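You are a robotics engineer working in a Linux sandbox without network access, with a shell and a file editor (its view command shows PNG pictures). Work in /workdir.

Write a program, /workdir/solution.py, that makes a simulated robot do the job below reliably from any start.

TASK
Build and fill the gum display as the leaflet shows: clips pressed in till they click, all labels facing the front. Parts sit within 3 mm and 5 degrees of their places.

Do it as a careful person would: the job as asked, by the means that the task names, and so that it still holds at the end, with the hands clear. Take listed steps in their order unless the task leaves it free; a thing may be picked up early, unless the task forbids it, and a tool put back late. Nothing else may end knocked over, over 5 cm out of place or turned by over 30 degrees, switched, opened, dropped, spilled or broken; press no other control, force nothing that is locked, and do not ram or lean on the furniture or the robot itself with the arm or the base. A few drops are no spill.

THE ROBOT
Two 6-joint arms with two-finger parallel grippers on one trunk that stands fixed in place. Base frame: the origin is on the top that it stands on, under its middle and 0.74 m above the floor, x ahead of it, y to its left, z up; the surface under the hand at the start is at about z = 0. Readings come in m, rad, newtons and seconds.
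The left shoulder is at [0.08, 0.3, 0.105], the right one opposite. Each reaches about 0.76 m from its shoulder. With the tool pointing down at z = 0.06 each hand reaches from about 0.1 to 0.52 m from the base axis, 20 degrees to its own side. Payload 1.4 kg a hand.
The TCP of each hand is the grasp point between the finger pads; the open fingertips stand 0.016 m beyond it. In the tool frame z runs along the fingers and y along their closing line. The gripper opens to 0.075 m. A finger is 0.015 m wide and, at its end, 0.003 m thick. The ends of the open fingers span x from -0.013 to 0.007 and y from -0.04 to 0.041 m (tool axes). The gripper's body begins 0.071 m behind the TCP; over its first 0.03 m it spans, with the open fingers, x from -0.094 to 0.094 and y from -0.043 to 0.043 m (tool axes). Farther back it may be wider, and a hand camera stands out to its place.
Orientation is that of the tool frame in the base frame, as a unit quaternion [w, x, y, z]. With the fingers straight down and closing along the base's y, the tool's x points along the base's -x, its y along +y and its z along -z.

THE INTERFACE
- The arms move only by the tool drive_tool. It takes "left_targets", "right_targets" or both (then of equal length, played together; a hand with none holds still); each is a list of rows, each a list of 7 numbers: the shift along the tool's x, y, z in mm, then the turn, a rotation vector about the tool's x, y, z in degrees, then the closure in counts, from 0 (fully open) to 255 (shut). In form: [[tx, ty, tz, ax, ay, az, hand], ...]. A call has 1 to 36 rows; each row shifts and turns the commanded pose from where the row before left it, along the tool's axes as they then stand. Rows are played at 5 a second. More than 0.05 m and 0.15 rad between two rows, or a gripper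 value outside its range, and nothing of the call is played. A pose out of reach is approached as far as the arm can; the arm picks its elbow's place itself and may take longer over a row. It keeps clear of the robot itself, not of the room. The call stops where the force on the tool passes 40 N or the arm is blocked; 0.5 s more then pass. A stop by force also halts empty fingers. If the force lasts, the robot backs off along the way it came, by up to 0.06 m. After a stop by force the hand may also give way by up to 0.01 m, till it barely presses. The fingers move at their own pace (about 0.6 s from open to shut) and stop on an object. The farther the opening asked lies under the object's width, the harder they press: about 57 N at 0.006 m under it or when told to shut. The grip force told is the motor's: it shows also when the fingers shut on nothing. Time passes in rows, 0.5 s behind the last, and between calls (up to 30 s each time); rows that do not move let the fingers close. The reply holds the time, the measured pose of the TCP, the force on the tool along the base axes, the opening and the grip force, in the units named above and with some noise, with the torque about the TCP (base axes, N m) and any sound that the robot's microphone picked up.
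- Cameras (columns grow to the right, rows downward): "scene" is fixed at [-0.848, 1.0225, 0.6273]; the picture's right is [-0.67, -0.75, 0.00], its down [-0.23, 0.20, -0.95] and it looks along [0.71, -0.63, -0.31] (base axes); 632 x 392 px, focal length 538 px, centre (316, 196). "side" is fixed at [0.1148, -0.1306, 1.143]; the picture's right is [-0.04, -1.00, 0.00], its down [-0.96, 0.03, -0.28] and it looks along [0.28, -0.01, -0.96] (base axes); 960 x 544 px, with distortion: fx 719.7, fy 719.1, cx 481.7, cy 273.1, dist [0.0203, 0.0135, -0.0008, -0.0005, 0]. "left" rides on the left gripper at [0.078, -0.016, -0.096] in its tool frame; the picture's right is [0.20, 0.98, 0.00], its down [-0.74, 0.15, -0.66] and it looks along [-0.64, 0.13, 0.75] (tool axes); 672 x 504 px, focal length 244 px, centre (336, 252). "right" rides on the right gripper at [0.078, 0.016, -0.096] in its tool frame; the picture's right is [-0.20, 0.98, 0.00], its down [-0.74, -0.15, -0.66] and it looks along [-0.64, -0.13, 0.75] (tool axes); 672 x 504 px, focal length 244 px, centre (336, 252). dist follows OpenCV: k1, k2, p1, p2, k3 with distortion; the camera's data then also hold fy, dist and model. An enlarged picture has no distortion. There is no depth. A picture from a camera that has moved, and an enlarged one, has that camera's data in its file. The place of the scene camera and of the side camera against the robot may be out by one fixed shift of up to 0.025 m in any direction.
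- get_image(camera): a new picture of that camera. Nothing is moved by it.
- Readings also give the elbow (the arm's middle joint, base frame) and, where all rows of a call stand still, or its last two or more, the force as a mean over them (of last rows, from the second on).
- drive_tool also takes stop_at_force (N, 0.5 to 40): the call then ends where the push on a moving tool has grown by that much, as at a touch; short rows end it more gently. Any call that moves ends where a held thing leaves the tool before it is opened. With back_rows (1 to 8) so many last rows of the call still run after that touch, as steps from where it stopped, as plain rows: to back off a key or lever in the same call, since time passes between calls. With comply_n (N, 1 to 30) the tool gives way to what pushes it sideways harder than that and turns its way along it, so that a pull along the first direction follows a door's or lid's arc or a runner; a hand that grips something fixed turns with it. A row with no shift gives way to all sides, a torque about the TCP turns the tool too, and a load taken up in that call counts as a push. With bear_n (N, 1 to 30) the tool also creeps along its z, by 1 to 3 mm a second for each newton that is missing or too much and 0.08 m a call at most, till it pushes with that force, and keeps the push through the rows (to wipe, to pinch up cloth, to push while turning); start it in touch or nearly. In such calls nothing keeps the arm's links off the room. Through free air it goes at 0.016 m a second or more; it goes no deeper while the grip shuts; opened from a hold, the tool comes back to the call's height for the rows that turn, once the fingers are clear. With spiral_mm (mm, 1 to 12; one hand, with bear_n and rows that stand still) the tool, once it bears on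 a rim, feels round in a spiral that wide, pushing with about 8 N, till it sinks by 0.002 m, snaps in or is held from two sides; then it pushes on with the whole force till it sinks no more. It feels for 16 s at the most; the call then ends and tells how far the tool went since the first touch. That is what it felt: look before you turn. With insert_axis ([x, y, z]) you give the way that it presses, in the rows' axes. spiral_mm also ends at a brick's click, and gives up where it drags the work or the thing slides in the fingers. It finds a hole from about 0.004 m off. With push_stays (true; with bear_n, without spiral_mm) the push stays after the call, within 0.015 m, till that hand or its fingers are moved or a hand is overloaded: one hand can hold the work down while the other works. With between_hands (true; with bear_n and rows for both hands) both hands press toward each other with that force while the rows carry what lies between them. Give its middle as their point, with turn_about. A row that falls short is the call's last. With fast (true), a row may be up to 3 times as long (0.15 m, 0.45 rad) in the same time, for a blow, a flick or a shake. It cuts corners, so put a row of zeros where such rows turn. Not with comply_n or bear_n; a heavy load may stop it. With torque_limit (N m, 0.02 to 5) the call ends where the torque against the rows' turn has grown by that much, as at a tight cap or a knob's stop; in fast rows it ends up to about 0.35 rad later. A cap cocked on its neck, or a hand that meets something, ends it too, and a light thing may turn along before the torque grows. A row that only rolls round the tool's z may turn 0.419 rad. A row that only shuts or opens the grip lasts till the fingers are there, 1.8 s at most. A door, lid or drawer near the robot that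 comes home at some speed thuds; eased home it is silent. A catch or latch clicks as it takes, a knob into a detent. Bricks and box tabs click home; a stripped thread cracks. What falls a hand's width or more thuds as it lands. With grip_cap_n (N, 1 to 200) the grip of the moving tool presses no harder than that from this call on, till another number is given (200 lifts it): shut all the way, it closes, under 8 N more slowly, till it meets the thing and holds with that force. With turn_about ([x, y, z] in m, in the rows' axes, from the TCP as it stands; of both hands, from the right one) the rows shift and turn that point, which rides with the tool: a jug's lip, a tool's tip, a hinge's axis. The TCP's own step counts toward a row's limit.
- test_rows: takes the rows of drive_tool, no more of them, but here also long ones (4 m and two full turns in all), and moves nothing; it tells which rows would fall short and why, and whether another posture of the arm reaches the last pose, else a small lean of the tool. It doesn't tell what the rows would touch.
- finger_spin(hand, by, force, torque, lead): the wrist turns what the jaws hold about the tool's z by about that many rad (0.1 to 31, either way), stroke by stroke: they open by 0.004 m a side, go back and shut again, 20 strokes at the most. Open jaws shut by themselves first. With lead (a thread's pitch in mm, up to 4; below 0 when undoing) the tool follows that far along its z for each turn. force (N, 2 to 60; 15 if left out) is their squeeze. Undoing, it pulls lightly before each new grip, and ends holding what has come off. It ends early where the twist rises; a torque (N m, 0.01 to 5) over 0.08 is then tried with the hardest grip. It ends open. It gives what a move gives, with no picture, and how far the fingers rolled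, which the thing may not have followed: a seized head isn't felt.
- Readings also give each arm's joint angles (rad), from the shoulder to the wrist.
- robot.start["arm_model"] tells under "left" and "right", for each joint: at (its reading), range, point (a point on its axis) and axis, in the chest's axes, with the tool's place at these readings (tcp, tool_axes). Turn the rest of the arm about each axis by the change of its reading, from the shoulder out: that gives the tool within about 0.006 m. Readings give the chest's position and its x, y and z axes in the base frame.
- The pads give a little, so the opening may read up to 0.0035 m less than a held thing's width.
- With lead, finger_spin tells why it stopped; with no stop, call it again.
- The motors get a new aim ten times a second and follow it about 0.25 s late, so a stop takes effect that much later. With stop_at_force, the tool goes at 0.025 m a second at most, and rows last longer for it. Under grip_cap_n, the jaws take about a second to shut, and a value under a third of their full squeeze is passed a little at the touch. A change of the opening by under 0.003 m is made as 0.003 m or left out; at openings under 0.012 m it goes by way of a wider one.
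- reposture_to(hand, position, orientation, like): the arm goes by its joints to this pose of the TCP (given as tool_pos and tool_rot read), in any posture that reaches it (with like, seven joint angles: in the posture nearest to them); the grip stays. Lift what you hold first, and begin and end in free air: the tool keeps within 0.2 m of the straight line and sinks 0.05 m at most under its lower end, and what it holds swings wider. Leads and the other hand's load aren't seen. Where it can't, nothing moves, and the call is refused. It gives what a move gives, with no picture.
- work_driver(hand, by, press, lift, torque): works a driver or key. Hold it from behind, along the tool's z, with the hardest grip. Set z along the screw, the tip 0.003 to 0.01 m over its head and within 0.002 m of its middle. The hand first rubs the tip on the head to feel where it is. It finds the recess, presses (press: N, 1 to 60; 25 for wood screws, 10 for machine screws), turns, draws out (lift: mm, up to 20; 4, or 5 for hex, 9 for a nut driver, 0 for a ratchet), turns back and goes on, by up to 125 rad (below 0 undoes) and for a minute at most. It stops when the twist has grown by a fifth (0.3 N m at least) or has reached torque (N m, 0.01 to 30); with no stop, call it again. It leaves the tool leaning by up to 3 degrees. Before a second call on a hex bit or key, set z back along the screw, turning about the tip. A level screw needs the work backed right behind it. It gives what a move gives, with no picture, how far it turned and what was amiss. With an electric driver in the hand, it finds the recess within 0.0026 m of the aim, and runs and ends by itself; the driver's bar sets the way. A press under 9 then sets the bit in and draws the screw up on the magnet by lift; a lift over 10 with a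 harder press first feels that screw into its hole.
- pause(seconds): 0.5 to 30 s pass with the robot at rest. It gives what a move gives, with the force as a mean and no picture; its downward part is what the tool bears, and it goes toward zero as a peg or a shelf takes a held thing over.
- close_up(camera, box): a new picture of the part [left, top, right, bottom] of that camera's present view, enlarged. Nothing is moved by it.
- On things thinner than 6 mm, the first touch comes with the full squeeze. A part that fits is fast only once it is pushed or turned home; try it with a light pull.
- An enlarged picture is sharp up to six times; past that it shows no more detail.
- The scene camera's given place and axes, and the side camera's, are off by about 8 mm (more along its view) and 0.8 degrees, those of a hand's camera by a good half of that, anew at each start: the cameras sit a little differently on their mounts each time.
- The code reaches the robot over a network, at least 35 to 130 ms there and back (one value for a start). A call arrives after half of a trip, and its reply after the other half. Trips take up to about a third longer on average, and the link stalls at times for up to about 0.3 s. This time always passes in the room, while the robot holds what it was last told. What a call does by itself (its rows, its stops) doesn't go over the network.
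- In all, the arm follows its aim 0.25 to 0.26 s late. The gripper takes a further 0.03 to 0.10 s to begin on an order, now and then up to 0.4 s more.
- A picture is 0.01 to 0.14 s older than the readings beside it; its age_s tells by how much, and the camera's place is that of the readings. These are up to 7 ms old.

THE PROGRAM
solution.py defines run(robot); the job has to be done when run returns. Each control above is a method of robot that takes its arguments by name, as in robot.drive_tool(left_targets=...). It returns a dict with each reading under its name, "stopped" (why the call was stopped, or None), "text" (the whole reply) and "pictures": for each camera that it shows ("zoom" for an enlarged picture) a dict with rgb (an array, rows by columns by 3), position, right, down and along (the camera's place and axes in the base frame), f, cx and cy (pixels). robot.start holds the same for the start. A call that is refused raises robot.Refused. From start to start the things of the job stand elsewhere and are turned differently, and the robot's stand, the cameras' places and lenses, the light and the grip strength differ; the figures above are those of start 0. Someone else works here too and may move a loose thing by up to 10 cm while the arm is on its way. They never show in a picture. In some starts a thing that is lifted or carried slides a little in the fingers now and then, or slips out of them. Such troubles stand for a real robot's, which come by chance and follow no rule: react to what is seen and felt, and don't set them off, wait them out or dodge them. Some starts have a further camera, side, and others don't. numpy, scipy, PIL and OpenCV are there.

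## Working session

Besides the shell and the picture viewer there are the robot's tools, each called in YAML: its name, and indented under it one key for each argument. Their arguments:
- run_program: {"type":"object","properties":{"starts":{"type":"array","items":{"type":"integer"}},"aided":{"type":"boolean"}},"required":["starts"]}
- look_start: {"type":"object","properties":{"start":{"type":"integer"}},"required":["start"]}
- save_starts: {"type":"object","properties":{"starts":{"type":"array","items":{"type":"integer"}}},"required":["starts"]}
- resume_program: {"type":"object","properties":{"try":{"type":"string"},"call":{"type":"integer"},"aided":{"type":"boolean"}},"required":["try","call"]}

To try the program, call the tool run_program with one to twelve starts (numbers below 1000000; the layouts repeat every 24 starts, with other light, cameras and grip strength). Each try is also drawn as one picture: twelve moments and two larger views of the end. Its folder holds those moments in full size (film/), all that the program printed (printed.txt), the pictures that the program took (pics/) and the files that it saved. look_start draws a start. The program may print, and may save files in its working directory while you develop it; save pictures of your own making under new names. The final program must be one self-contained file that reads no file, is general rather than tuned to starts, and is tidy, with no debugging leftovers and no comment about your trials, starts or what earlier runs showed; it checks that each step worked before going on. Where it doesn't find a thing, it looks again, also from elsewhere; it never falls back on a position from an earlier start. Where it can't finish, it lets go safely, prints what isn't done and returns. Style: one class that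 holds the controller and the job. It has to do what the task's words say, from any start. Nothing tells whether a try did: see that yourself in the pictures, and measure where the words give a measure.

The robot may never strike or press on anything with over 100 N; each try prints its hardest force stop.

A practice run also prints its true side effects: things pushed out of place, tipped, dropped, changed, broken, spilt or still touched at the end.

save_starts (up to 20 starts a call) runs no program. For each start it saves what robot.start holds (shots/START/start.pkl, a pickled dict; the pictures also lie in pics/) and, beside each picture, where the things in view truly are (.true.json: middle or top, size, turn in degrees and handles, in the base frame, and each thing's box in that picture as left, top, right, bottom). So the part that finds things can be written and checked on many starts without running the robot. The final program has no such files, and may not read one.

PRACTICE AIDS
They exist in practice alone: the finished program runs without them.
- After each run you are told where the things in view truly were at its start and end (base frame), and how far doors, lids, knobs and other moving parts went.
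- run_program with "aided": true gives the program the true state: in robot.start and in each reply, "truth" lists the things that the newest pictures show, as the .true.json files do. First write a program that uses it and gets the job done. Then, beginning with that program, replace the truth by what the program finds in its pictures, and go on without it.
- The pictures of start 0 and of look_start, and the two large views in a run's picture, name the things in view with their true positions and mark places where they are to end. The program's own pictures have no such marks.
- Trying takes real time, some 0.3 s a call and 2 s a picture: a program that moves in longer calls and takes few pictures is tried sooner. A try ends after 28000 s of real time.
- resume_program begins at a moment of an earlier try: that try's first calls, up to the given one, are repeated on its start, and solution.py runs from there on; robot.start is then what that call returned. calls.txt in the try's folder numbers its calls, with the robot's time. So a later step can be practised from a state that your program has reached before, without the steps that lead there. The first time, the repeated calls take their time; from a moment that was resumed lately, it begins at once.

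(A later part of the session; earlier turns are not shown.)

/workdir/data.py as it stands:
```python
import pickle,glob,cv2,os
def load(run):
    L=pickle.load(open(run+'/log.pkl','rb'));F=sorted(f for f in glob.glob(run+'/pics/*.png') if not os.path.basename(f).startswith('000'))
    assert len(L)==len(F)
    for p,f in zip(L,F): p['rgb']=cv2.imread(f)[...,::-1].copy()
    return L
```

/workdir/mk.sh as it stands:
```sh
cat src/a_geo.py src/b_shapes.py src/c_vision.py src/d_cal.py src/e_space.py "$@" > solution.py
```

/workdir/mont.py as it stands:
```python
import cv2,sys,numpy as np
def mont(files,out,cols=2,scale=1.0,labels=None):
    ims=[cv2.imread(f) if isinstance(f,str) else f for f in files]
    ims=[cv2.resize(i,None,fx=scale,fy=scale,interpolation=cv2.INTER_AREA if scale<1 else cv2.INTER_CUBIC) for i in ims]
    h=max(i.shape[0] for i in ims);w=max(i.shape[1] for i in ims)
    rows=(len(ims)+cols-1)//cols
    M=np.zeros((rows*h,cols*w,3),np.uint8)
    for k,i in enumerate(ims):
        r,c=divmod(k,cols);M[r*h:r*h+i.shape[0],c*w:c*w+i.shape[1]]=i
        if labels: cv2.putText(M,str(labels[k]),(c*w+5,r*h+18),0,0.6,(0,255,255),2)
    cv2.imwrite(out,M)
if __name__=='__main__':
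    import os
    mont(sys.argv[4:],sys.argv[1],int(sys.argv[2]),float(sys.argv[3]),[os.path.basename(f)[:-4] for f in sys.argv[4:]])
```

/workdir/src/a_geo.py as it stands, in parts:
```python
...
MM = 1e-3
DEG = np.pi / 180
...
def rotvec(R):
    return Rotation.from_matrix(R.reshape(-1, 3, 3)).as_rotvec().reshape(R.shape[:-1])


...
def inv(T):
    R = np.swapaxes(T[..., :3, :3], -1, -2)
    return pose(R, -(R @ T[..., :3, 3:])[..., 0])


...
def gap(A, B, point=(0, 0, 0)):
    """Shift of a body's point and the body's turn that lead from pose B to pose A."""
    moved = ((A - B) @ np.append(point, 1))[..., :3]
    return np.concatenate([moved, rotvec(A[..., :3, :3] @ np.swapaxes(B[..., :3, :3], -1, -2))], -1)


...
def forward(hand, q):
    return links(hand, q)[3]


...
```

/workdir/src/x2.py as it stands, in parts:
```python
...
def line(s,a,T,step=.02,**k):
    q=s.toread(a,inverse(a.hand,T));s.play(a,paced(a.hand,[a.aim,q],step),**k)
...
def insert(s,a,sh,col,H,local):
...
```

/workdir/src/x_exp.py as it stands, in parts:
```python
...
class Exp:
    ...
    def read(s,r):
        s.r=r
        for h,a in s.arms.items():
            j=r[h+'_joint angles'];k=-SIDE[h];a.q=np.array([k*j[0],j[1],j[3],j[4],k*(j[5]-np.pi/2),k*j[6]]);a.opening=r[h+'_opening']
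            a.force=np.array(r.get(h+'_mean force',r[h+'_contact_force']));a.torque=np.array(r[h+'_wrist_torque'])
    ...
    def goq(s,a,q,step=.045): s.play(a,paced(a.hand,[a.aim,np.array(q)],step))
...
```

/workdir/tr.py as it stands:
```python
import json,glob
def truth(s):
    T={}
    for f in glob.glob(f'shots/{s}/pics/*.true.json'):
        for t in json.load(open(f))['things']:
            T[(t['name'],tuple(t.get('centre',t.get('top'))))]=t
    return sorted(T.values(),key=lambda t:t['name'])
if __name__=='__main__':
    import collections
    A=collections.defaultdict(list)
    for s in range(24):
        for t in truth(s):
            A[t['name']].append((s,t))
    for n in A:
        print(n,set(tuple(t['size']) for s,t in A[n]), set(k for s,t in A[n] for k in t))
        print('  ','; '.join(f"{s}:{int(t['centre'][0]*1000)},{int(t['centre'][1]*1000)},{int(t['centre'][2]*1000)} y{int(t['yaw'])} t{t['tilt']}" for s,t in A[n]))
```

```bash
cd /workdir && cat runs/012_start0/log.txt | grep -v '^path' | sed 's/  */ /g' | cut -c1-400 | tail -n +16
```

```text
best 0.0
pre 0.8441701463187891 [ 1.6 0.14 3.47 -0.04 -0.46 0.07] [0.2 0.07 0.66 0.11 0.52 0.06]
 settle [ 0.03 -0.9 0.27 -0.24 -0.02 0.06] [ 0.24 0.08 0.25 -0.38 0.12 -0.1 ] [-5. -4.7 -1.1]
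grip 0 0.002 57.2 1.0 s
closed [-0.44 -0.57 -0.34 -0.42 -0.17 0.29] [-0.5 -1.13 0.84]
lifted 0.002
inhand 0.8821798768838318 [ 0.03 0.47 1.16 -0.15 0.11 0.04] [0.46 0.16 1.6 0.22 0.85 0.13]
 settle [-1.08 0.01 -0.5 -0.26 0.3 0.04] [-0.33 -0.41 -0.02 -0.28 -0.46 -0.54] [-1.8 0.4 -0.6]
base 0.9195495219978859 [-2. -0.58 -0.01 -0.04 0.34 0.03] [0.03 0.05 0.07 0.04 0.05 0.03]
inhand 0.8887557057180848 [ 0.05 -0.2 0.43 0.13 0.46 0.19]
 settle [ 1.14 0.66 0.93 0.23 -0.14 0.33] [-0.35 -0.49 0.37 -0.42 -0.24 -0.23] [ 1.3 0.1 -0.6]
 settle [-0.84 -0.44 -0.8 0.13 -0.38 -0.01] [-0.26 0.11 -0.73 0.47 -0.14 -0.16] [ 4.4 0.2 -0.5]
 settle [ 0.54 -0.42 2.44 0.14 -0.44 0.1 ] [-0.17 0.54 -0.8 0.56 -0.04 0.03] [-2.5 0.6 -1.4]
 settle [ 0.77 0.66 3.11 -0.04 -0.28 -0.24] [-0.25 0.72 -0.35 0.19 -0.11 -0.29] [0. 0.7 0.4]
 settle [ 0.09 -0.48 1.4 -0.03 0.18 -0.3 ] [-0.16 0.55 0.22 -0.39 -0.12 -0.5 ] [0.4 0.1 1.9]
press 3 [-0.08 0.93 0.85 0.13 0.17 0.1 ] [ 2.9 -0.3 5.3] 0.002
press 6 [-0.03 1.27 0.38 -0.06 0.08 -0.02] [-4.6 -1. 5.5] 0.002
press 10 [-0.1 1.35 -0.12 -0.06 0.08 -0.13] [ 0.5 0.1 10.7] 0.002
press 15 [-0.12 0.73 -0.91 0.01 0.13 -0.24] [ 0.7 -0.2 13.8] 0.002
press 20 [-0.24 0.67 -2.96 0.13 0.17 -0.19] [ 6.7 0.6 19.7] 0.002
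press 25 [-0.43 0.78 -3.72 0.04 0.3 -0.24] [ 0.3 1. 22.7] 0.002
press 30 [-2.3 1.45 -6.22 0.23 0.85 -0.24] [-1.6 -0.1 25.7] 0.002
inhand 0.7869304457772566 [-1.55 -0.36 -0.09 0.2 -1.83 -0.12]
grip 0.018 0.018 0.2 1.0 s
best 0.0
pre 0.8344838936966258 [1.08 6.62 2.21 1.25 0.54 0.04] [0.09 0.04 0.23 0.26 0.26 0.04]
 settle [-1.18 -0.96 0.39 -0.25 0.25 0.18] [ 0.03 0.28 0.23 -0.47 -0.32 -0.01] [0.3 0.9 2.6]
 settle [-0.74 -0.99 0.89 0.08 0.17 -0.05] [ 0.25 0.44 0.24 -0.77 -0.2 0.17] [1.6 2.6 4. ]
 settle [-0.62 -0.05 0.37 0.02 0.15 0.12] [ 0.24 0.5 0.26 -0.95 -0.13 0.28] [-0.5 0.6 3.4]
grip 0 0.0038 56.5 1.0 s
closed [ 0.08 -0.21 0.78 0. -0.15 0.18] [0.96 0.34 2.38]
lifted 0.0038
inhand 0.8048702372299504 [-1.2 -0.34 0.62 0.16 0.09 0.07] [0.11 0.05 0.23 0.29 0.25 0.07]
best -1.5
hands apart [0.03]
stations 4
pre 0.8651570544401808 [-0.86 2.98 1.61 0.07 -0.32 0.33] [0.14 0.72 0.46 0.65 0.08 0.26]
 settle [-0.2 -0.65 -0.52 0.11 0.08 -0.08] [ 0.07 -0.15 -0.02 -0.02 -0.08 -0.09] [ 3.4 -0.6 1.3]
grip 0 0.0022 56.9 1.0 s
closed [-0.62 0.59 -1.46 0.35 0.22 -0.01] [5. 1.11 1.78]
grip 0.02 0.0199 0.1 1.0 s
lifted 0.002
inhand 0.9182880737559151 [-1.62 0.16 -0.72 -0.64 -0.25 0.01] [0.09 1.48 0.67 0.57 0.17 0.35]
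 settle [-0.53 0.52 -0.24 0.04 0.26 0.06] [-0.1 -0.5 0.54 -0.39 0.2 0.02] [7.7 3. 1. ]
base 0.7566145374856632 [-1.33 -1.27 0.12 0.04 0.3 -0.06] [0.08 0.06 0.05 0.04 0.05 0.03]
inhand 0.8536866547032749 [ 0.27 -0.16 0.21 0.34 0.19 -0.01]
 settle [ 0.02 0.26 -1.41 -0.23 -0.02 0.02] [-0.22 -0.6 0.36 -0.17 -0.03 -0.08] [9.8 4.1 0.8]
 settle [-0.43 -1.02 -1.27 -0.22 0.16 -0.04] [-0.16 -0.69 0.19 -0.11 -0.2 -0.06] [-0.9 0.2 0.8]
 settle [ 1.7 -0.18 2.16 0.03 -0.37 -0.04] [-0.11 -0.66 0.71 -0.29 -0.26 -0.05] [9.8 3.9 1.1]
 settle [-1.04 -0.75 -1.03 -0.18 -0.01 0.02] [-0.11 -0.4 0.02 0.1 -0.43 -0.04] [4.4 1.4 0. ]
 settle [-1.04 -0.75 1.97 -0.18 -0.01 0.02] [-0.11 -0.07 -0.1 -0.14 -0.6 -0.02] [-2.1 0.5 -0.1]
press 3 [ 0.06 1.09 -1.48 0.06 0.04 0.02] [-8.7 -1.9 0.5] 0.002
press 6 [ 0.59 0.3 -1.59 0.06 -0.08 -0.1 ] [1.4 0.6 6.9] 0.002
press 10 [ 0.92 1.1 -2.45 0.06 -0.08 0.02] [3.5 0.3 9. ] 0.002
press 15 [ 0.41 1.09 -3.66 0.05 0.09 0.02] [ 4.4 0.6 16.1] 0.002
press 20 [ 0.12 0.81 -4.79 -0.06 0.27 -0.1 ] [-3.6 -1.2 17.1] 0.002
press 25 [ 0.83 0.41 -5.71 0.06 0.09 -0.21] [ 1.8 -0.1 22.5] 0.002
press 30 [ 0.31 0.78 -6.91 0.17 0.27 -0.21] [-2.5 -1.5 25.8] 0.002
inhand 0.7723241074063657 [-0.18 -0.16 -1.03 0.28 -0.28 0.03]
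grip 0.018 0.018 0.1 1.2 s
```

```bash
cd /workdir && ls runs/012_start0/*.jpg | tail -15 | xargs -n1 basename | tr '\n' ' '; python mont.py v/a.png 4 0.62 $(ls runs/012_start0/*.jpg | tail -14) $(ls runs/012_start0/pics/*.png | tail -1); sed -n 38,50p runs/012_start0/calls.txt | cut -c1-250
```

```text
fit_014_base.jpg fit_016_far.jpg fit_017_pre.jpg fit_021_hand.jpg fit_024_base.jpg fit_024_hand2.jpg fit_036_pressed.jpg fit_040_far.jpg fit_041_pre.jpg fit_047_hand.jpg fit_049_pre.jpg fit_055_hand.jpg fit_058_base.jpg fit_058_hand2.jpg fit_070_pressed.jpg 38 64.6 s drive_tool
39 65.5 s drive_tool
40 65.6 s get_image
41 65.8 s close_up
42 66.6 s drive_tool
43 67.4 s drive_tool
44 68.2 s drive_tool
45 69.0 s drive_tool
46 69.8 s drive_tool
47 70.6 s drive_tool
48 71.4 s drive_tool
49 72.2 s drive_tool
50 73.0 s drive_tool
```

View /workdir/v/a.png

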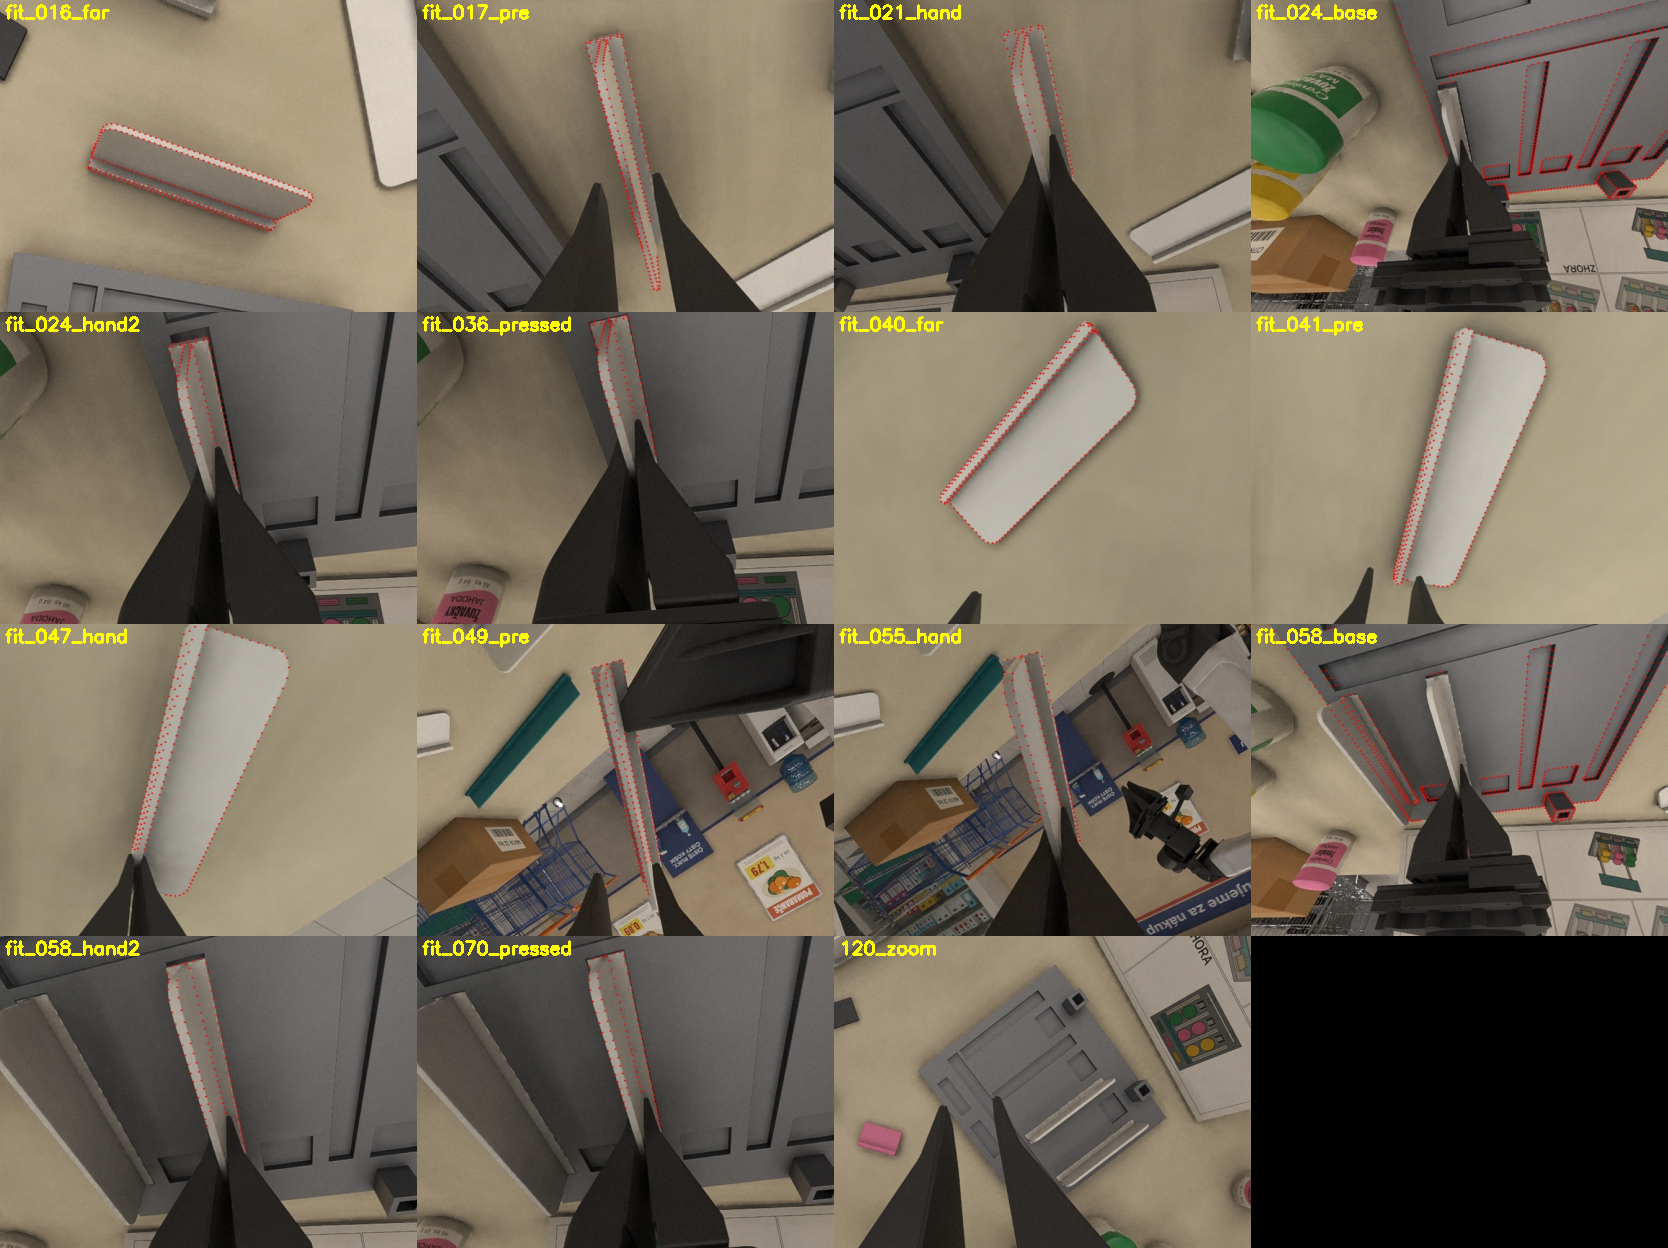

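```bash
cd /workdir && cat > solution.py <<'E'
def run(robot):
    def show(r): print(r['time_s'],r['right_tool_pos'],r['right_contact_force'],[l for l in r['text'].split('\n') if not l.startswith(('left','right','chest','time'))],[k for k in r if not k.startswith(('left','right','chest')) and k not in ('stopped','text','time_s','truth','pictures')])
    show(robot.start)
    for f in (5,10,15,20,25,30):
        r=robot.drive_tool(right_targets=[[0,0,0,0,0,0,255]]*10,bear_n=f,push_stays=True);show(r)
        print([(t['centre'],t['foot_top_z']) for t in robot.get_image(camera='right')['truth'] if 'div' in t['name'] and t['centre'][1]<-.2])
    print(r['text'][-700:])
    for k in range(16):
        show(robot.drive_tool(right_targets=[[0,0,-2.5,0,0,0,255]]))
E
```

```text
(no output)
```

resume_program:
  try: "012_start0"
  call: 46
  aided: true

```text
start 0: the program ran to its end; ended at 99 s after 28 calls; force stops 0; side effects: gum divider0 is still touched; picture: runs/013_start0/film.png
truly, at the start (base frame, m): display base middle [0.434, -0.169, 0.019], turned -76.0 degrees; mint gum pot middle [0.428, -0.362, 0.038], turned -100.0 degrees; mint gum pot middle [0.33, -0.359, 0.038], turned 28.0 degrees; strawberry gum pot middle [0.18, -0.268, 0.038], turned -176.0 degrees; strawberry gum pot middle [0.64, -0.39, 0.038], turned 76.0 degrees; lemon gum pot middle [0.516, -0.637, 0.038], turned -28.0 degrees; lemon gum pot middle [0.493, -0.428, 0.038], turned -91.0 degrees; header sign middle [0.428, -0.541, 0.089], turned -173.0 degrees; lane divider middle [0.381, -0.003, 0.02], turned -83.0 degrees; lane divider middle [0.293, 0.087, 0.02], turned -83.0 degrees; lane divider middle [0.254, 0.359, 0.005], turned 113.0 degrees;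 lane divider middle [0.471, 0.106, 0.005], turned -139.0 degrees; front rail middle [0.409, 0.254, 0.013], turned 18.0 degrees; pusher middle [0.153, -0.065, 0.012], turned -103.0 degrees; mint price ticket middle [0.419, -0.467, 0.004], turned -167.0 degrees; pusher middle [0.232, 0.023, 0.012], turned 86.0 degrees
truly, at the end (base frame, m): display base middle [0.434, -0.169, 0.019], turned -76.0 degrees; mint gum pot middle [0.428, -0.362, 0.038], turned -100.0 degrees; mint gum pot middle [0.33, -0.359, 0.038], turned 28.0 degrees; strawberry gum pot middle [0.18, -0.268, 0.038], turned -176.0 degrees; strawberry gum pot middle [0.64, -0.39, 0.038], turned 76.0 degrees; lemon gum pot middle [0.516, -0.637, 0.038], turned -28.0 degrees; lemon gum pot middle [0.493, -0.428, 0.038], turned -91.0 degrees; header sign middle [0.428, -0.541, 0.089], turned -173.0 degrees; lane divider middle [0.469, -0.262, 0.03], turned -76.0 degrees; lane divider middle [0.293, 0.087, 0.02], turned -83.0 degrees; lane divider middle [0.254, 0.359, 0.005], turned 113.0 degrees; lane divider middle [0.471, 0.106, 0.005], turned -139.0 degrees; front rail middle [0.409, 0.254, 0.013], turned 18.0 degrees; pusher middle [0.153, -0.065, 0.012], turned -103.0 degrees; mint price ticket middle [0.419, -0.467, 0.004], turned -167.0 degrees; pusher middle [0.232, 0.023, 0.012], turned 86.0 degrees
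69.8 [0.4572, -0.2653, 0.0371] [0.3, -0.4, 0.8] [] ['arm_model']
72.4 [0.4574, -0.2654, 0.0355] [-0.5, 0.6, 6.2] [] []
[([0.468, -0.262, 0.03], [0.01, 0.051])]
75.1 [0.4576, -0.2655, 0.035] [4.5, 0.7, 11.4] [] []
[([0.469, -0.262, 0.03], [0.009, 0.051])]
77.8 [0.4575, -0.2655, 0.0345] [6.5, 0.3, 14.2] [] []
[([0.468, -0.262, 0.03], [0.009, 0.051])]
80.6 [0.4573, -0.2652, 0.0336] [4.8, 1.7, 18.6] [] []
[([0.468, -0.262, 0.03], [0.009, 0.051])]
83.3 [0.4573, -0.2652, 0.0325] [0.8, 0.2, 23.1] [] []
[([0.468, -0.262, 0.03], [0.009, 0.051])]
86.0 [0.4561, -0.2652, 0.0302] [1.3, -0.3, 28.3] [] []
[([0.468, -0.262, 0.03], [0.009, 0.051])]
ning: 0.075
left_grip_force: 0.0
left_joint angles: [-1.311, -0.182, 0.0, 1.477, 1.325, 1.58, -0.051]
left_elbow: [0.0529, 0.273, 0.365]
right_tool_pos: [0.4561, -0.2652, 0.0302]
right_tool_rot: [0.036, -0.146, 0.989, 0.004]
right_contact_force: [1.3, -0.3, 28.3]
right_mean force: [0.64, 0.42, 28.15]
right_still pressing with: 30
right_wrist_torque: [-0.1, 0.59, 0.05]
right_opening: 0.002
right_grip_force: 56.7
right_joint angles: [0.103, 0.628, 0.0, 1.363, 1.079, 1.559, -0.19]
right_elbow: [0.2339, -0.282, 0.3179]
right joints allow a turn about the tool's z of: [2.269, -1.92]
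chest position: [-0.0, 0.0001, 0.105]
chest axes: [[1.0, 0.0, 0.0004], [0.0, 1.0, -0.0003], [-0.0004, 0.0003, 1.0]]
86.8 [0.4563, -0.2653, 0.0306] [1.3, 0.7, 28.4] [] []
87.6 [0.4571, -0.2653, 0.0314] [0.4, 1.4, 27.1] [] []
88.4 [0.4575, -0.265, 0.0319] [0.1, 0.7, 26.6] [] []
89.2 [0.4572, -0.2648, 0.0321] [1.8, -0.3, 25.0] [] []
90.0 [0.4572, -0.2651, 0.0323] [0.6, 0.1, 23.7] [] []
90.8 [0.4572, -0.2652, 0.0323] [-3.4, -0.8, 22.2] [] []
91.6 [0.4572, -0.265, 0.0325] [0.0, 0.4, 22.6] [] []
92.4 [0.4572, -0.2649, 0.0327] [-1.4, 0.3, 20.2] [] []
93.2 [0.4572, -0.2649, 0.0328] [-2.6, 0.0, 19.2] [] []
94.0 [0.4572, -0.265, 0.0328] [-5.4, -1.0, 18.0] [] []
94.8 [0.4572, -0.2653, 0.0331] [-5.0, 0.7, 15.3] [] []
95.5 [0.4574, -0.2657, 0.0332] [-9.0, -0.7, 14.9] [] []
96.3 [0.4574, -0.2652, 0.0334] [-6.2, 0.8, 14.9] [] []
97.1 [0.4574, -0.2654, 0.0337] [-4.4, -0.1, 13.1] [] []
97.9 [0.4574, -0.2651, 0.0338] [-2.5, 0.9, 12.8] [] []
98.7 [0.4573, -0.2647, 0.0341] [-4.6, -0.7, 9.1] [] []
```

```bash
cd /workdir && head -14 runs/013*/printed.txt | cut -c1-400
```

```text
69.8 [0.4572, -0.2653, 0.0371] [0.3, -0.4, 0.8] [] ['arm_model']
72.4 [0.4574, -0.2654, 0.0355] [-0.5, 0.6, 6.2] [] []
[([0.468, -0.262, 0.03], [0.01, 0.051])]
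75.1 [0.4576, -0.2655, 0.035] [4.5, 0.7, 11.4] [] []
[([0.469, -0.262, 0.03], [0.009, 0.051])]
77.8 [0.4575, -0.2655, 0.0345] [6.5, 0.3, 14.2] [] []
[([0.468, -0.262, 0.03], [0.009, 0.051])]
80.6 [0.4573, -0.2652, 0.0336] [4.8, 1.7, 18.6] [] []
[([0.468, -0.262, 0.03], [0.009, 0.051])]
83.3 [0.4573, -0.2652, 0.0325] [0.8, 0.2, 23.1] [] []
[([0.468, -0.262, 0.03], [0.009, 0.051])]
86.0 [0.4561, -0.2652, 0.0302] [1.3, -0.3, 28.3] [] []
[([0.468, -0.262, 0.03], [0.009, 0.051])]
ning: 0.075
```

```bash
cd /workdir && cat > solution.py <<'E'
def run(robot):
    L=open('log.txt','w')
    def show(r): print(r['time_s'],r['right_tool_pos'],r['right_contact_force'],[l for l in r['text'].split('\n') if not l.startswith(('left','right','chest','time'))],[k for k in r if k not in robot.start],[(t['centre'],t['foot_top_z']) for t in r['truth'] if 'div' in t['name'] and t['centre'][1]<-.2],file=L,flush=True)
    def d(rows,**k): show(robot.drive_tool(right_targets=rows,**k))
    d([[0,0,2,0,0,0,255],[0,0,0,0,0,0,200]]);d([[0,0,-18,0,0,0,200]]*2);d([[0,0,0,0,0,0,255]])
    for f in (5,10,15,20,25,30):
        d([[0,0,0,0,0,0,255]]*10,bear_n=f,push_stays=True);robot.close_up(camera='right',box=[200,100,440,280])
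    d([[0,0,-30,0,0,0,255]]*3);robot.close_up(camera='right',box=[200,100,440,280])
E
```

```text
(no output)
```

resume_program:
  try: "012_start0"
  call: 46
  aided: true

```text
start 0: the program ran to its end; ended at 90 s after 17 calls; force stops 0; side effects: gum divider0 is still touched; picture: runs/014_start0/film.png
truly, at the start (base frame, m): display base middle [0.434, -0.169, 0.019], turned -76.0 degrees; mint gum pot middle [0.428, -0.362, 0.038], turned -100.0 degrees; mint gum pot middle [0.33, -0.359, 0.038], turned 28.0 degrees; strawberry gum pot middle [0.18, -0.268, 0.038], turned -176.0 degrees; strawberry gum pot middle [0.64, -0.39, 0.038], turned 76.0 degrees; lemon gum pot middle [0.516, -0.637, 0.038], turned -28.0 degrees; lemon gum pot middle [0.493, -0.428, 0.038], turned -91.0 degrees; header sign middle [0.428, -0.541, 0.089], turned -173.0 degrees; lane divider middle [0.381, -0.003, 0.02], turned -83.0 degrees; lane divider middle [0.293, 0.087, 0.02], turned -83.0 degrees; lane divider middle [0.254, 0.359, 0.005], turned 113.0 degrees; lane divider middle [0.471, 0.106, 0.005], turned -139.0 degrees; front rail middle [0.409, 0.254, 0.013], turned 18.0 degrees; pusher middle [0.153, -0.065, 0.012], turned -103.0 degrees; mint price ticket middle [0.419, -0.467, 0.004], turned -167.0 degrees; pusher middle [0.232, 0.023, 0.012], turned 86.0 degrees
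truly, at the end (base frame, m): display base middle [0.434, -0.169, 0.019], turned -76.0 degrees; mint gum pot middle [0.428, -0.362, 0.038], turned -100.0 degrees; mint gum pot middle [0.33, -0.359, 0.038], turned 28.0 degrees; strawberry gum pot middle [0.18, -0.268, 0.038], turned -176.0 degrees; strawberry gum pot middle [0.64, -0.39, 0.038], turned 76.0 degrees; lemon gum pot middle [0.516, -0.637, 0.038], turned -28.0 degrees; lemon gum pot middle [0.493, -0.428, 0.038], turned -91.0 degrees; header sign middle [0.428, -0.541, 0.089], turned -173.0 degrees; lane divider middle [0.468, -0.262, 0.029], turned -75.0 degrees; lane divider middle [0.293, 0.087, 0.02], turned -83.0 degrees; lane divider middle [0.254, 0.359, 0.005], turned 113.0 degrees; lane divider middle [0.471, 0.106, 0.005], turned -139.0 degrees; front rail middle [0.409, 0.254, 0.013], turned 18.0 degrees; pusher middle [0.153, -0.065, 0.012], turned -103.0 degrees; mint price ticket middle [0.419, -0.467, 0.004], turned -167.0 degrees; pusher middle [0.232, 0.023, 0.012], turned 86.0 degrees
```

```bash
cd /workdir && cat runs/014*/log.txt | cut -c1-400
```

```text
71.0 [0.4585, -0.2657, 0.0346] [1.0, 0.6, 0.5] [] [] [([0.469, -0.262, 0.03], [0.01, 0.05])]
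72.0 [0.4548, -0.2664, 0.0627] [-8.1, -0.2, -3.1] [] [] [([0.469, -0.262, 0.03], [0.01, 0.05])]
72.8 [0.4558, -0.2661, 0.0644] [3.0, 0.4, -0.3] [] ['left_mean force', 'right_mean force'] [([0.469, -0.262, 0.031], [0.01, 0.051])]
75.4 [0.4555, -0.2656, 0.0631] [6.4, 0.3, 6.1] [] ['left_mean force', 'right_mean force', 'right_still pressing with'] [([0.469, -0.262, 0.03], [0.01, 0.051])]
78.1 [0.4552, -0.2658, 0.0624] [6.2, 0.6, 9.7] [] ['left_mean force', 'right_mean force', 'right_still pressing with'] [([0.468, -0.262, 0.03], [0.009, 0.051])]
80.8 [0.4549, -0.2655, 0.0611] [-2.1, -0.4, 12.7] [] ['left_mean force', 'right_mean force', 'right_still pressing with'] [([0.468, -0.262, 0.03], [0.009, 0.051])]
83.5 [0.4549, -0.2659, 0.0601] [0.7, 0.0, 19.3] [] ['left_mean force', 'right_mean force', 'right_still pressing with'] [([0.468, -0.262, 0.03], [0.009, 0.051])]
86.2 [0.4549, -0.2655, 0.0593] [0.3, 0.0, 24.8] [] ['left_mean force', 'right_mean force', 'right_still pressing with'] [([0.468, -0.262, 0.03], [0.009, 0.051])]
88.8 [0.4538, -0.2654, 0.0562] [-1.9, -0.7, 28.3] ['heard: snap'] ['left_mean force', 'right_mean force', 'right_still pressing with', 'heard'] [([0.468, -0.262, 0.029], [0.009, 0.049])]
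90.1 [0.4542, -0.2664, 0.063] [-8.5, -0.3, -9.1] [] [] [([0.468, -0.262, 0.029], [0.009, 0.049])]
```

```bash
cd /workdir
python -c "import matplotlib" ; cat > t2.py <<'E'
from dv import *
D=pickle.load(open('runs/012_start0/data.pkl','rb'))
im=np.full((800,1500,3),255,np.uint8)
for j in range(6):
    o=np.array([250+500*(j%3),200+400*(j//3)])
    for k in range(-2,3): cv2.line(im,tuple(o+[k*100,-190]),tuple(o+[k*100,190]),(200,200,200) if k else (0,0,0));cv2.line(im,tuple(o+[-240,k*90]),tuple(o+[240,k*90]),(200,200,200) if k else (0,0,0))
    for h,c in (('right',(0,0,255)),('left',(255,0,0))):
        E=[d for d in D if d[0]==h]
        for a,b in zip(E,E[1:]):
            if b[3][2]>3.5 or a[3][2]>5: continue
            x,y=np.clip((b[1]-a[2])[j]/DEG,-2.3,2.3),(b[1]-b[2])[j]/DEG
            cv2.circle(im,tuple((o+[x*100,-y*180]).astype(int)),3,c,-1)
cv2.imwrite('v/a.png',im)
E
python t2.py
```

```text
Traceback (most recent call last):
  File "<string>", line 1, in <module>
    import matplotlib
ModuleNotFoundError: No module named 'matplotlib'
```

View /workdir/v/a.png

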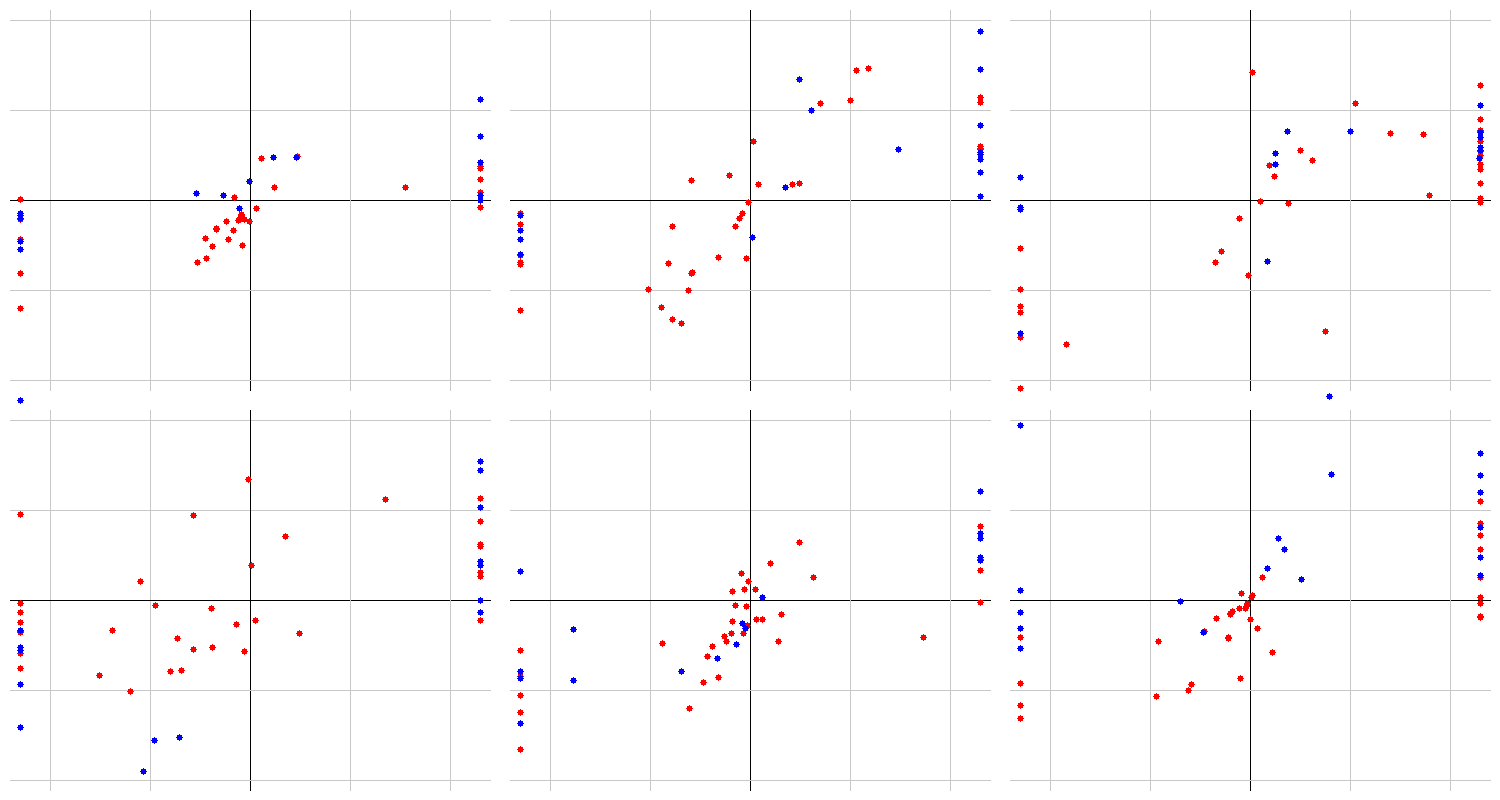

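```bash
cd /workdir && cat > src/x3.py <<'E'
def run(robot):
    s=Exp(robot);rng=s.rng;L=[]
    for h,a in s.arms.items(): s.goq(a,[a.q[0],-.1,1.5,1.4,0,a.q[5]]);s.goq(a,[0,.35,1.05,1.35,0,0])
    A=list(s.arms.values());Q0=np.array([a.aim for a in A])
    def play(Qs,tag,goal):
        k={}
        for a,Q in zip(A,np.swapaxes(Qs,0,1)):
            T=forward(a.hand,np.r_[[a.aim],Q]);D=inv(T[:-1])@T[1:];k[a.hand+'_targets']=np.c_[D[:,:3,3]/MM,rotvec(D[:,:3,:3])/DEG,np.zeros(len(D))].tolist();a.aim=Q[-1]
        s.read(robot.drive_tool(**k));L.append((tag,goal,aim(),now()))
    aim=lambda:np.array([a.aim for a in A]);now=lambda:np.array([a.q for a in A])
    for rep in range(4):
        for mode in ('still','g1','g.5','dither','slow'):
            G=Q0+rng.normal(0,2.5*DEG,(2,6));play(np.linspace(aim(),G,5)[1:],mode,G)
            for i in range(4):
                if mode=='still':
                    if i==0: s.read(robot.pause(seconds=1));L.append((mode,G,aim(),now()))
                    else: play(aim()[None],mode,G)
                elif mode=='g1': play((aim()+G-now())[None],mode,G)
                elif mode=='g.5': play((aim()+.5*(G-now()))[None],mode,G)
                elif mode=='slow': play(np.array([aim()+G-now()]*4),mode,G)
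                else:
                    c=aim()+(G-now())*(i>0)*.7;play(c+np.array([1,-.8,.6,-.4,0])[:,None,None]*np.array([.5,.8,-.8,.8,.6,.6])*DEG,mode,G)
    pickle.dump(L,open('data.pkl','wb'))
E
sh mk.sh src/x_exp.py src/x3.py
```

```text
(no output)
```

run_program:
  starts: [0,1,3,5]
  aided: true

```text
start 0: the program ran to its end; ended at 124 s after 104 calls; force stops 0; side effects: none; picture: runs/015_start0/film.png
truly, at the start (base frame, m): display base middle [0.434, -0.169, 0.019], turned -76.0 degrees; mint gum pot middle [0.428, -0.362, 0.038], turned -100.0 degrees; mint gum pot middle [0.33, -0.359, 0.038], turned 28.0 degrees; strawberry gum pot middle [0.18, -0.268, 0.038], turned -176.0 degrees; strawberry gum pot middle [0.64, -0.39, 0.038], turned 76.0 degrees; lemon gum pot middle [0.516, -0.637, 0.038], turned -28.0 degrees; lemon gum pot middle [0.493, -0.428, 0.038], turned -91.0 degrees; header sign middle [0.428, -0.541, 0.089], turned -173.0 degrees; lane divider middle [0.381, -0.003, 0.02], turned -83.0 degrees; lane divider middle [0.293, 0.087, 0.02], turned -83.0 degrees; lane divider middle [0.254, 0.359, 0.005], turned 113.0 degrees; lane divider middle [0.471, 0.106, 0.005], turned -139.0 degrees; front rail middle [0.409, 0.254, 0.013], turned 18.0 degrees; pusher middle [0.153, -0.065, 0.012], turned -103.0 degrees; mint price ticket middle [0.419, -0.467, 0.004], turned -167.0 degrees; pusher middle [0.232, 0.023, 0.012], turned 86.0 degrees
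truly, at the end (base frame, m): display base middle [0.434, -0.169, 0.019], turned -76.0 degrees; mint gum pot middle [0.428, -0.362, 0.038], turned -100.0 degrees; mint gum pot middle [0.33, -0.359, 0.038], turned 28.0 degrees; strawberry gum pot middle [0.18, -0.268, 0.038], turned -176.0 degrees; strawberry gum pot middle [0.64, -0.39, 0.038], turned 76.0 degrees; lemon gum pot middle [0.516, -0.637, 0.038], turned -28.0 degrees; lemon gum pot middle [0.493, -0.428, 0.038], turned -91.0 degrees; header sign middle [0.428, -0.541, 0.089], turned -173.0 degrees; lane divider middle [0.381, -0.003, 0.02], turned -83.0 degrees; lane divider middle [0.293, 0.087, 0.02], turned -83.0 degrees; lane divider middle [0.254, 0.359, 0.005], turned 113.0 degrees; lane divider middle [0.471, 0.106, 0.005], turned -139.0 degrees; front rail middle [0.409, 0.254, 0.013], turned 18.0 degrees; pusher middle [0.153, -0.065, 0.012], turned -103.0 degrees; mint price ticket middle [0.419, -0.467, 0.004], turned -167.0 degrees; pusher middle [0.232, 0.023, 0.012], turned 86.0 degrees

start 1: the program ran to its end; ended at 128 s after 104 calls; force stops 0; side effects: none; picture: runs/015_start1/film.png
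truly, at the start (base frame, m): display base middle [0.353, -0.088, 0.019], turned -73.0 degrees; mint gum pot middle [0.478, -0.622, 0.038], turned 120.0 degrees; mint gum pot middle [0.188, -0.253, 0.038], turned -163.0 degrees; strawberry gum pot middle [0.129, -0.398, 0.038], turned -147.0 degrees; strawberry gum pot middle [0.415, -0.316, 0.038], turned 36.0 degrees; lemon gum pot middle [0.331, -0.331, 0.038], turned 177.0 degrees; lemon gum pot middle [0.301, -0.582, 0.038], turned -146.0 degrees; header sign middle [0.443, -0.518, 0.089], turned -166.0 degrees; lane divider middle [0.156, -0.172, 0.005], turned 122.0 degrees; lane divider middle [0.253, 0.096, 0.005], turned 105.0 degrees; lane divider middle [0.119, -0.016, 0.005], turned -151.0 degrees; lane divider middle [0.342, 0.382, 0.005], turned 164.0 degrees; front rail middle [0.232, 0.214, 0.005], turned -143.0 degrees; pusher middle [0.448, 0.286, 0.012], turned 95.0 degrees; mint price ticket middle [0.208, -0.347, 0.004], turned -116.0 degrees; pusher middle [0.446, 0.113, 0.012], turned -162.0 degrees
truly, at the end (base frame, m): display base middle [0.353, -0.088, 0.019], turned -73.0 degrees; mint gum pot middle [0.478, -0.622, 0.038], turned 120.0 degrees; mint gum pot middle [0.188, -0.253, 0.038], turned -163.0 degrees; strawberry gum pot middle [0.129, -0.398, 0.038], turned -147.0 degrees; strawberry gum pot middle [0.415, -0.316, 0.038], turned 36.0 degrees; lemon gum pot middle [0.331, -0.331, 0.038], turned 177.0 degrees; lemon gum pot middle [0.301, -0.582, 0.038], turned -146.0 degrees; header sign middle [0.443, -0.518, 0.089], turned -166.0 degrees; lane divider middle [0.156, -0.172, 0.005], turned 122.0 degrees; lane divider middle [0.253, 0.096, 0.005], turned 105.0 degrees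; lane divider middle [0.119, -0.016, 0.005], turned -151.0 degrees; lane divider middle [0.342, 0.382, 0.005], turned 164.0 degrees; front rail middle [0.232, 0.214, 0.005], turned -143.0 degrees; pusher middle [0.448, 0.286, 0.012], turned 95.0 degrees; mint price ticket middle [0.208, -0.347, 0.004], turned -116.0 degrees; pusher middle [0.446, 0.113, 0.012], turned -162.0 degrees

start 3: the program ran to its end; ended at 128 s after 104 calls; force stops 0; side effects: none; picture: runs/015_start3/film.png
truly, at the start (base frame, m): display base middle [0.41, -0.138, 0.019], turned -100.0 degrees; mint gum pot middle [0.404, -0.408, 0.038], turned 83.0 degrees; mint gum pot middle [0.312, -0.443, 0.038], turned -135.0 degrees; strawberry gum pot middle [0.14, -0.416, 0.038], turned -144.0 degrees; strawberry gum pot middle [0.495, -0.454, 0.038], turned 49.0 degrees; lemon gum pot middle [0.154, -0.6, 0.038], turned -68.0 degrees; lemon gum pot middle [0.037, -0.487, 0.038], turned 0.0 degrees; header sign middle [0.285, -0.539, 0.089], turned 172.0 degrees; lane divider middle [0.163, -0.074, 0.005], turned 108.0 degrees; lane divider middle [0.36, 0.38, 0.005], turned -79.0 degrees; lane divider middle [0.288, 0.305, 0.005], turned -97.0 degrees; lane divider middle [0.275, 0.195, 0.005], turned -176.0 degrees; front rail middle [0.44, 0.2, 0.005], turned 83.0 degrees; pusher middle [0.431, 0.039, 0.012], turned 123.0 degrees; mint price ticket middle [0.392, -0.629, 0.004], turned 36.0 degrees; pusher middle [0.25, 0.046, 0.012], turned -39.0 degrees
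truly, at the end (base frame, m): display base middle [0.41, -0.138, 0.019], turned -100.0 degrees; mint gum pot middle [0.404, -0.408, 0.038], turned 83.0 degrees; mint gum pot middle [0.312, -0.443, 0.038], turned -135.0 degrees; strawberry gum pot middle [0.14, -0.416, 0.038], turned -144.0 degrees; strawberry gum pot middle [0.495, -0.454, 0.038], turned 49.0 degrees; lemon gum pot middle [0.154, -0.6, 0.038], turned -68.0 degrees; lemon gum pot middle [0.037, -0.487, 0.038], turned 0.0 degrees; header sign middle [0.285, -0.539, 0.089], turned 172.0 degrees; lane divider middle [0.163, -0.074, 0.005], turned 108.0 degrees; lane divider middle [0.36, 0.38, 0.005], turned -79.0 degrees; lane divider middle [0.288, 0.305, 0.005], turned -97.0 degrees; lane divider middle [0.275, 0.195, 0.005], turned -176.0 degrees; front rail middle [0.44, 0.2, 0.005], turned 83.0 degrees; pusher middle [0.431, 0.039, 0.012], turned 123.0 degrees; mint price ticket middle [0.392, -0.629, 0.004], turned 36.0 degrees; pusher middle [0.25, 0.046, 0.012], turned -39.0 degrees

start 5: the program ran to its end; ended at 126 s after 104 calls; force stops 0; side effects: none; picture: runs/015_start5/film.png
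truly, at the start (base frame, m): display base middle [0.364, -0.213, 0.019], turned 2.0 degrees; mint gum pot middle [0.325, -0.485, 0.038], turned 125.0 degrees; mint gum pot middle [0.198, -0.288, 0.038], turned 167.0 degrees; strawberry gum pot middle [0.278, -0.398, 0.038], turned -164.0 degrees; strawberry gum pot middle [0.206, -0.678, 0.038], turned -51.0 degrees; lemon gum pot middle [0.169, -0.49, 0.038], turned -167.0 degrees; lemon gum pot middle [0.48, -0.376, 0.038], turned -90.0 degrees; header sign middle [0.357, -0.633, 0.089], turned -179.0 degrees; lane divider middle [0.449, 0.303, 0.005], turned -90.0 degrees; lane divider middle [0.159, -0.193, 0.005], turned -50.0 degrees; lane divider middle [0.486, 0.13, 0.005], turned 3.0 degrees; lane divider middle [0.232, -0.016, 0.005], turned -6.0 degrees; front rail middle [0.273, 0.188, 0.013], turned -1.0 degrees; pusher middle [0.135, -0.092, 0.012], turned -13.0 degrees; mint price ticket middle [0.201, -0.417, 0.004], turned -78.0 degrees; pusher middle [0.414, -0.029, 0.012], turned -98.0 degrees
truly, at the end (base frame, m): display base middle [0.364, -0.213, 0.019], turned 2.0 degrees; mint gum pot middle [0.325, -0.485, 0.038], turned 125.0 degrees; mint gum pot middle [0.198, -0.288, 0.038], turned 167.0 degrees; strawberry gum pot middle [0.278, -0.398, 0.038], turned -164.0 degrees; strawberry gum pot middle [0.206, -0.678, 0.038], turned -51.0 degrees; lemon gum pot middle [0.169, -0.49, 0.038], turned -167.0 degrees; lemon gum pot middle [0.48, -0.376, 0.038], turned -90.0 degrees; header sign middle [0.357, -0.633, 0.089], turned -179.0 degrees; lane divider middle [0.449, 0.303, 0.005], turned -90.0 degrees; lane divider middle [0.159, -0.193, 0.005], turned -50.0 degrees; lane divider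 middle [0.486, 0.13, 0.005], turned 3.0 degrees; lane divider middle [0.232, -0.016, 0.005], turned -6.0 degrees; front rail middle [0.273, 0.188, 0.013], turned -1.0 degrees; pusher middle [0.135, -0.092, 0.012], turned -13.0 degrees; mint price ticket middle [0.201, -0.417, 0.004], turned -78.0 degrees; pusher middle [0.414, -0.029, 0.012], turned -98.0 degrees
```

```bash
cd /workdir && cat > t2.py <<'E'
from dv import *
for s in (0,1,3,5):
    L=pickle.load(open(f'runs/015_start{s}/data.pkl','rb'))
    for m in ('still','g1','g.5','dither','slow'):
        E=np.array([gap(forward('left',q),forward('left',g))*U for t,g,a,q in L if t==m]).reshape(-1,5,2,6)
        print(s,m,np.sqrt((E[...,:3]**2).sum(-1).mean((0,2))),np.sqrt((E[...,3:]**2).sum(-1).mean((0,2))))
L=pickle.load(open(f'runs/015_start0/data.pkl','rb'))
for t,g,a,q in L[25:45]: print(t,(q-g)[1]/DEG,(a-q)[1]/DEG)
E
python t2.py
```

```text
0 still [3.07 2.94 2.94 2.94 2.94] [0.51 0.49 0.49 0.49 0.49]
0 g1 [3.08 1.66 1.57 1.15 1.28] [0.82 0.45 0.4  0.32 0.25]
0 g.5 [2.98 1.56 1.08 1.13 0.94] [0.58 0.29 0.23 0.2  0.19]
0 dither [3.05 1.44 0.86 1.09 0.74] [0.6  0.22 0.24 0.22 0.21]
0 slow [3.17 1.77 1.2  0.97 1.26] [0.66 0.33 0.34 0.17 0.3 ]
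1 still [3.4  3.21 3.21 3.21 3.21] [0.52 0.51 0.51 0.51 0.51]
1 g1 [3.33 0.96 1.6  1.59 1.59] [0.66 0.26 0.34 0.26 0.25]
1 g.5 [2.99 1.9  1.25 1.03 1.4 ] [0.63 0.41 0.25 0.26 0.23]
1 dither [2.93 1.42 0.97 0.95 1.27] [0.55 0.24 0.19 0.23 0.18]
1 slow [3.16 1.56 1.94 1.22 1.51] [0.7  0.46 0.41 0.29 0.25]
3 still [3.1 3.  3.  3.  3. ] [0.52 0.51 0.51 0.51 0.51]
3 g1 [3.39 1.52 1.63 1.16 1.38] [0.78 0.36 0.39 0.32 0.28]
3 g.5 [3.91 1.64 1.21 1.31 1.04] [0.87 0.37 0.25 0.31 0.21]
3 dither [2.95 0.81 1.03 1.15 1.04] [0.66 0.27 0.16 0.19 0.15]
3 slow [3.74 1.29 2.   1.78 1.29] [0.68 0.31 0.41 0.36 0.29]
5 still [3.37 2.95 2.95 2.95 2.95] [0.5  0.45 0.45 0.45 0.45]
5 g1 [3.4  1.85 2.25 1.43 1.75] [0.69 0.37 0.43 0.29 0.23]
5 g.5 [4.21 1.67 1.02 1.22 1.54] [0.91 0.28 0.25 0.24 0.28]
5 dither [3.39 1.48 1.68 1.54 1.59] [0.65 0.27 0.3  0.27 0.25]
5 slow [4.   2.33 1.68 1.85 1.05] [0.73 0.51 0.35 0.26 0.28]
still [-0.23 -0.55  0.48  0.07 -0.4  -0.1 ] [ 0.23  0.55 -0.48 -0.07  0.4   0.1 ]
still [-0.23 -0.67  0.48  0.07 -0.4  -0.1 ] [ 0.23  0.67 -0.48 -0.07  0.4   0.1 ]
still [-0.23 -0.67  0.48  0.07 -0.4  -0.1 ] [ 0.23  0.67 -0.48 -0.07  0.4   0.1 ]
still [-0.23 -0.67  0.48  0.07 -0.4  -0.1 ] [ 0.23  0.67 -0.48 -0.07  0.4   0.1 ]
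still [-0.23 -0.67  0.48  0.07 -0.4  -0.1 ] [ 0.23  0.67 -0.48 -0.07  0.4   0.1 ]
g1 [ 0.05 -0.88  0.85 -0.94  0.27  0.15] [-0.05  0.88 -0.85  0.94 -0.27 -0.15]
g1 [-0.01  0.32 -0.13  0.32  0.15  0.15] [-0.04  0.56 -0.72  0.62 -0.42 -0.3 ]
g1 [ 0.05  0.32 -0.41  0.55  0.15 -0.19] [-0.09  0.24 -0.3   0.06 -0.57 -0.1 ]
g1 [-0.01  0.27 -0.13  0.04 -0.36 -0.19] [-0.08 -0.03 -0.18  0.03 -0.21  0.09]
g1 [-0.01 -0.08  0.27 -0.25 -0.13  0.03] [-0.07  0.05 -0.45  0.28 -0.08  0.05]
g.5 [-0.08 -0.1   0.74 -0.4  -0.1  -0.17] [ 0.08  0.1  -0.74  0.4   0.1   0.17]
g.5 [ 0.03  0.02  0.39 -0.34 -0.1  -0.17] [ 0.01  0.03 -0.76  0.54  0.15  0.26]
g.5 [ 0.03  0.02 -0.06 -0.11 -0.1  -0.17] [-0.    0.02 -0.5   0.48  0.19  0.34]
g.5 [ 0.03  0.02 -0.06 -0.11 -0.1  -0.17] [-0.02  0.01 -0.47  0.53  0.24  0.43]
g.5 [ 0.03 -0.1  -0.06  0.01 -0.1  -0.17] [-0.04  0.12 -0.44  0.47  0.29  0.52]
dither [-0.1   0.45 -0.12  0.28  0.36  0.17] [ 0.1  -0.45  0.12 -0.28 -0.36 -0.17]
dither [-0.16 -0.18  0.28 -0.12 -0.04 -0.23] [ 0.16  0.18 -0.28  0.12  0.04  0.23]
dither [ 0.01 -0.06  0.05 -0.06  0.19  0.17] [ 0.1   0.19 -0.25  0.15 -0.16 -0.  ]
dither [-0.1   0.05  0.28 -0.12 -0.1  -0.06] [ 0.21  0.12 -0.51  0.25 -0.01  0.11]
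dither [ 0.01  0.11 -0.23  0.05  0.08  0.05] [ 0.17  0.03 -0.2   0.17 -0.11  0.04]
```

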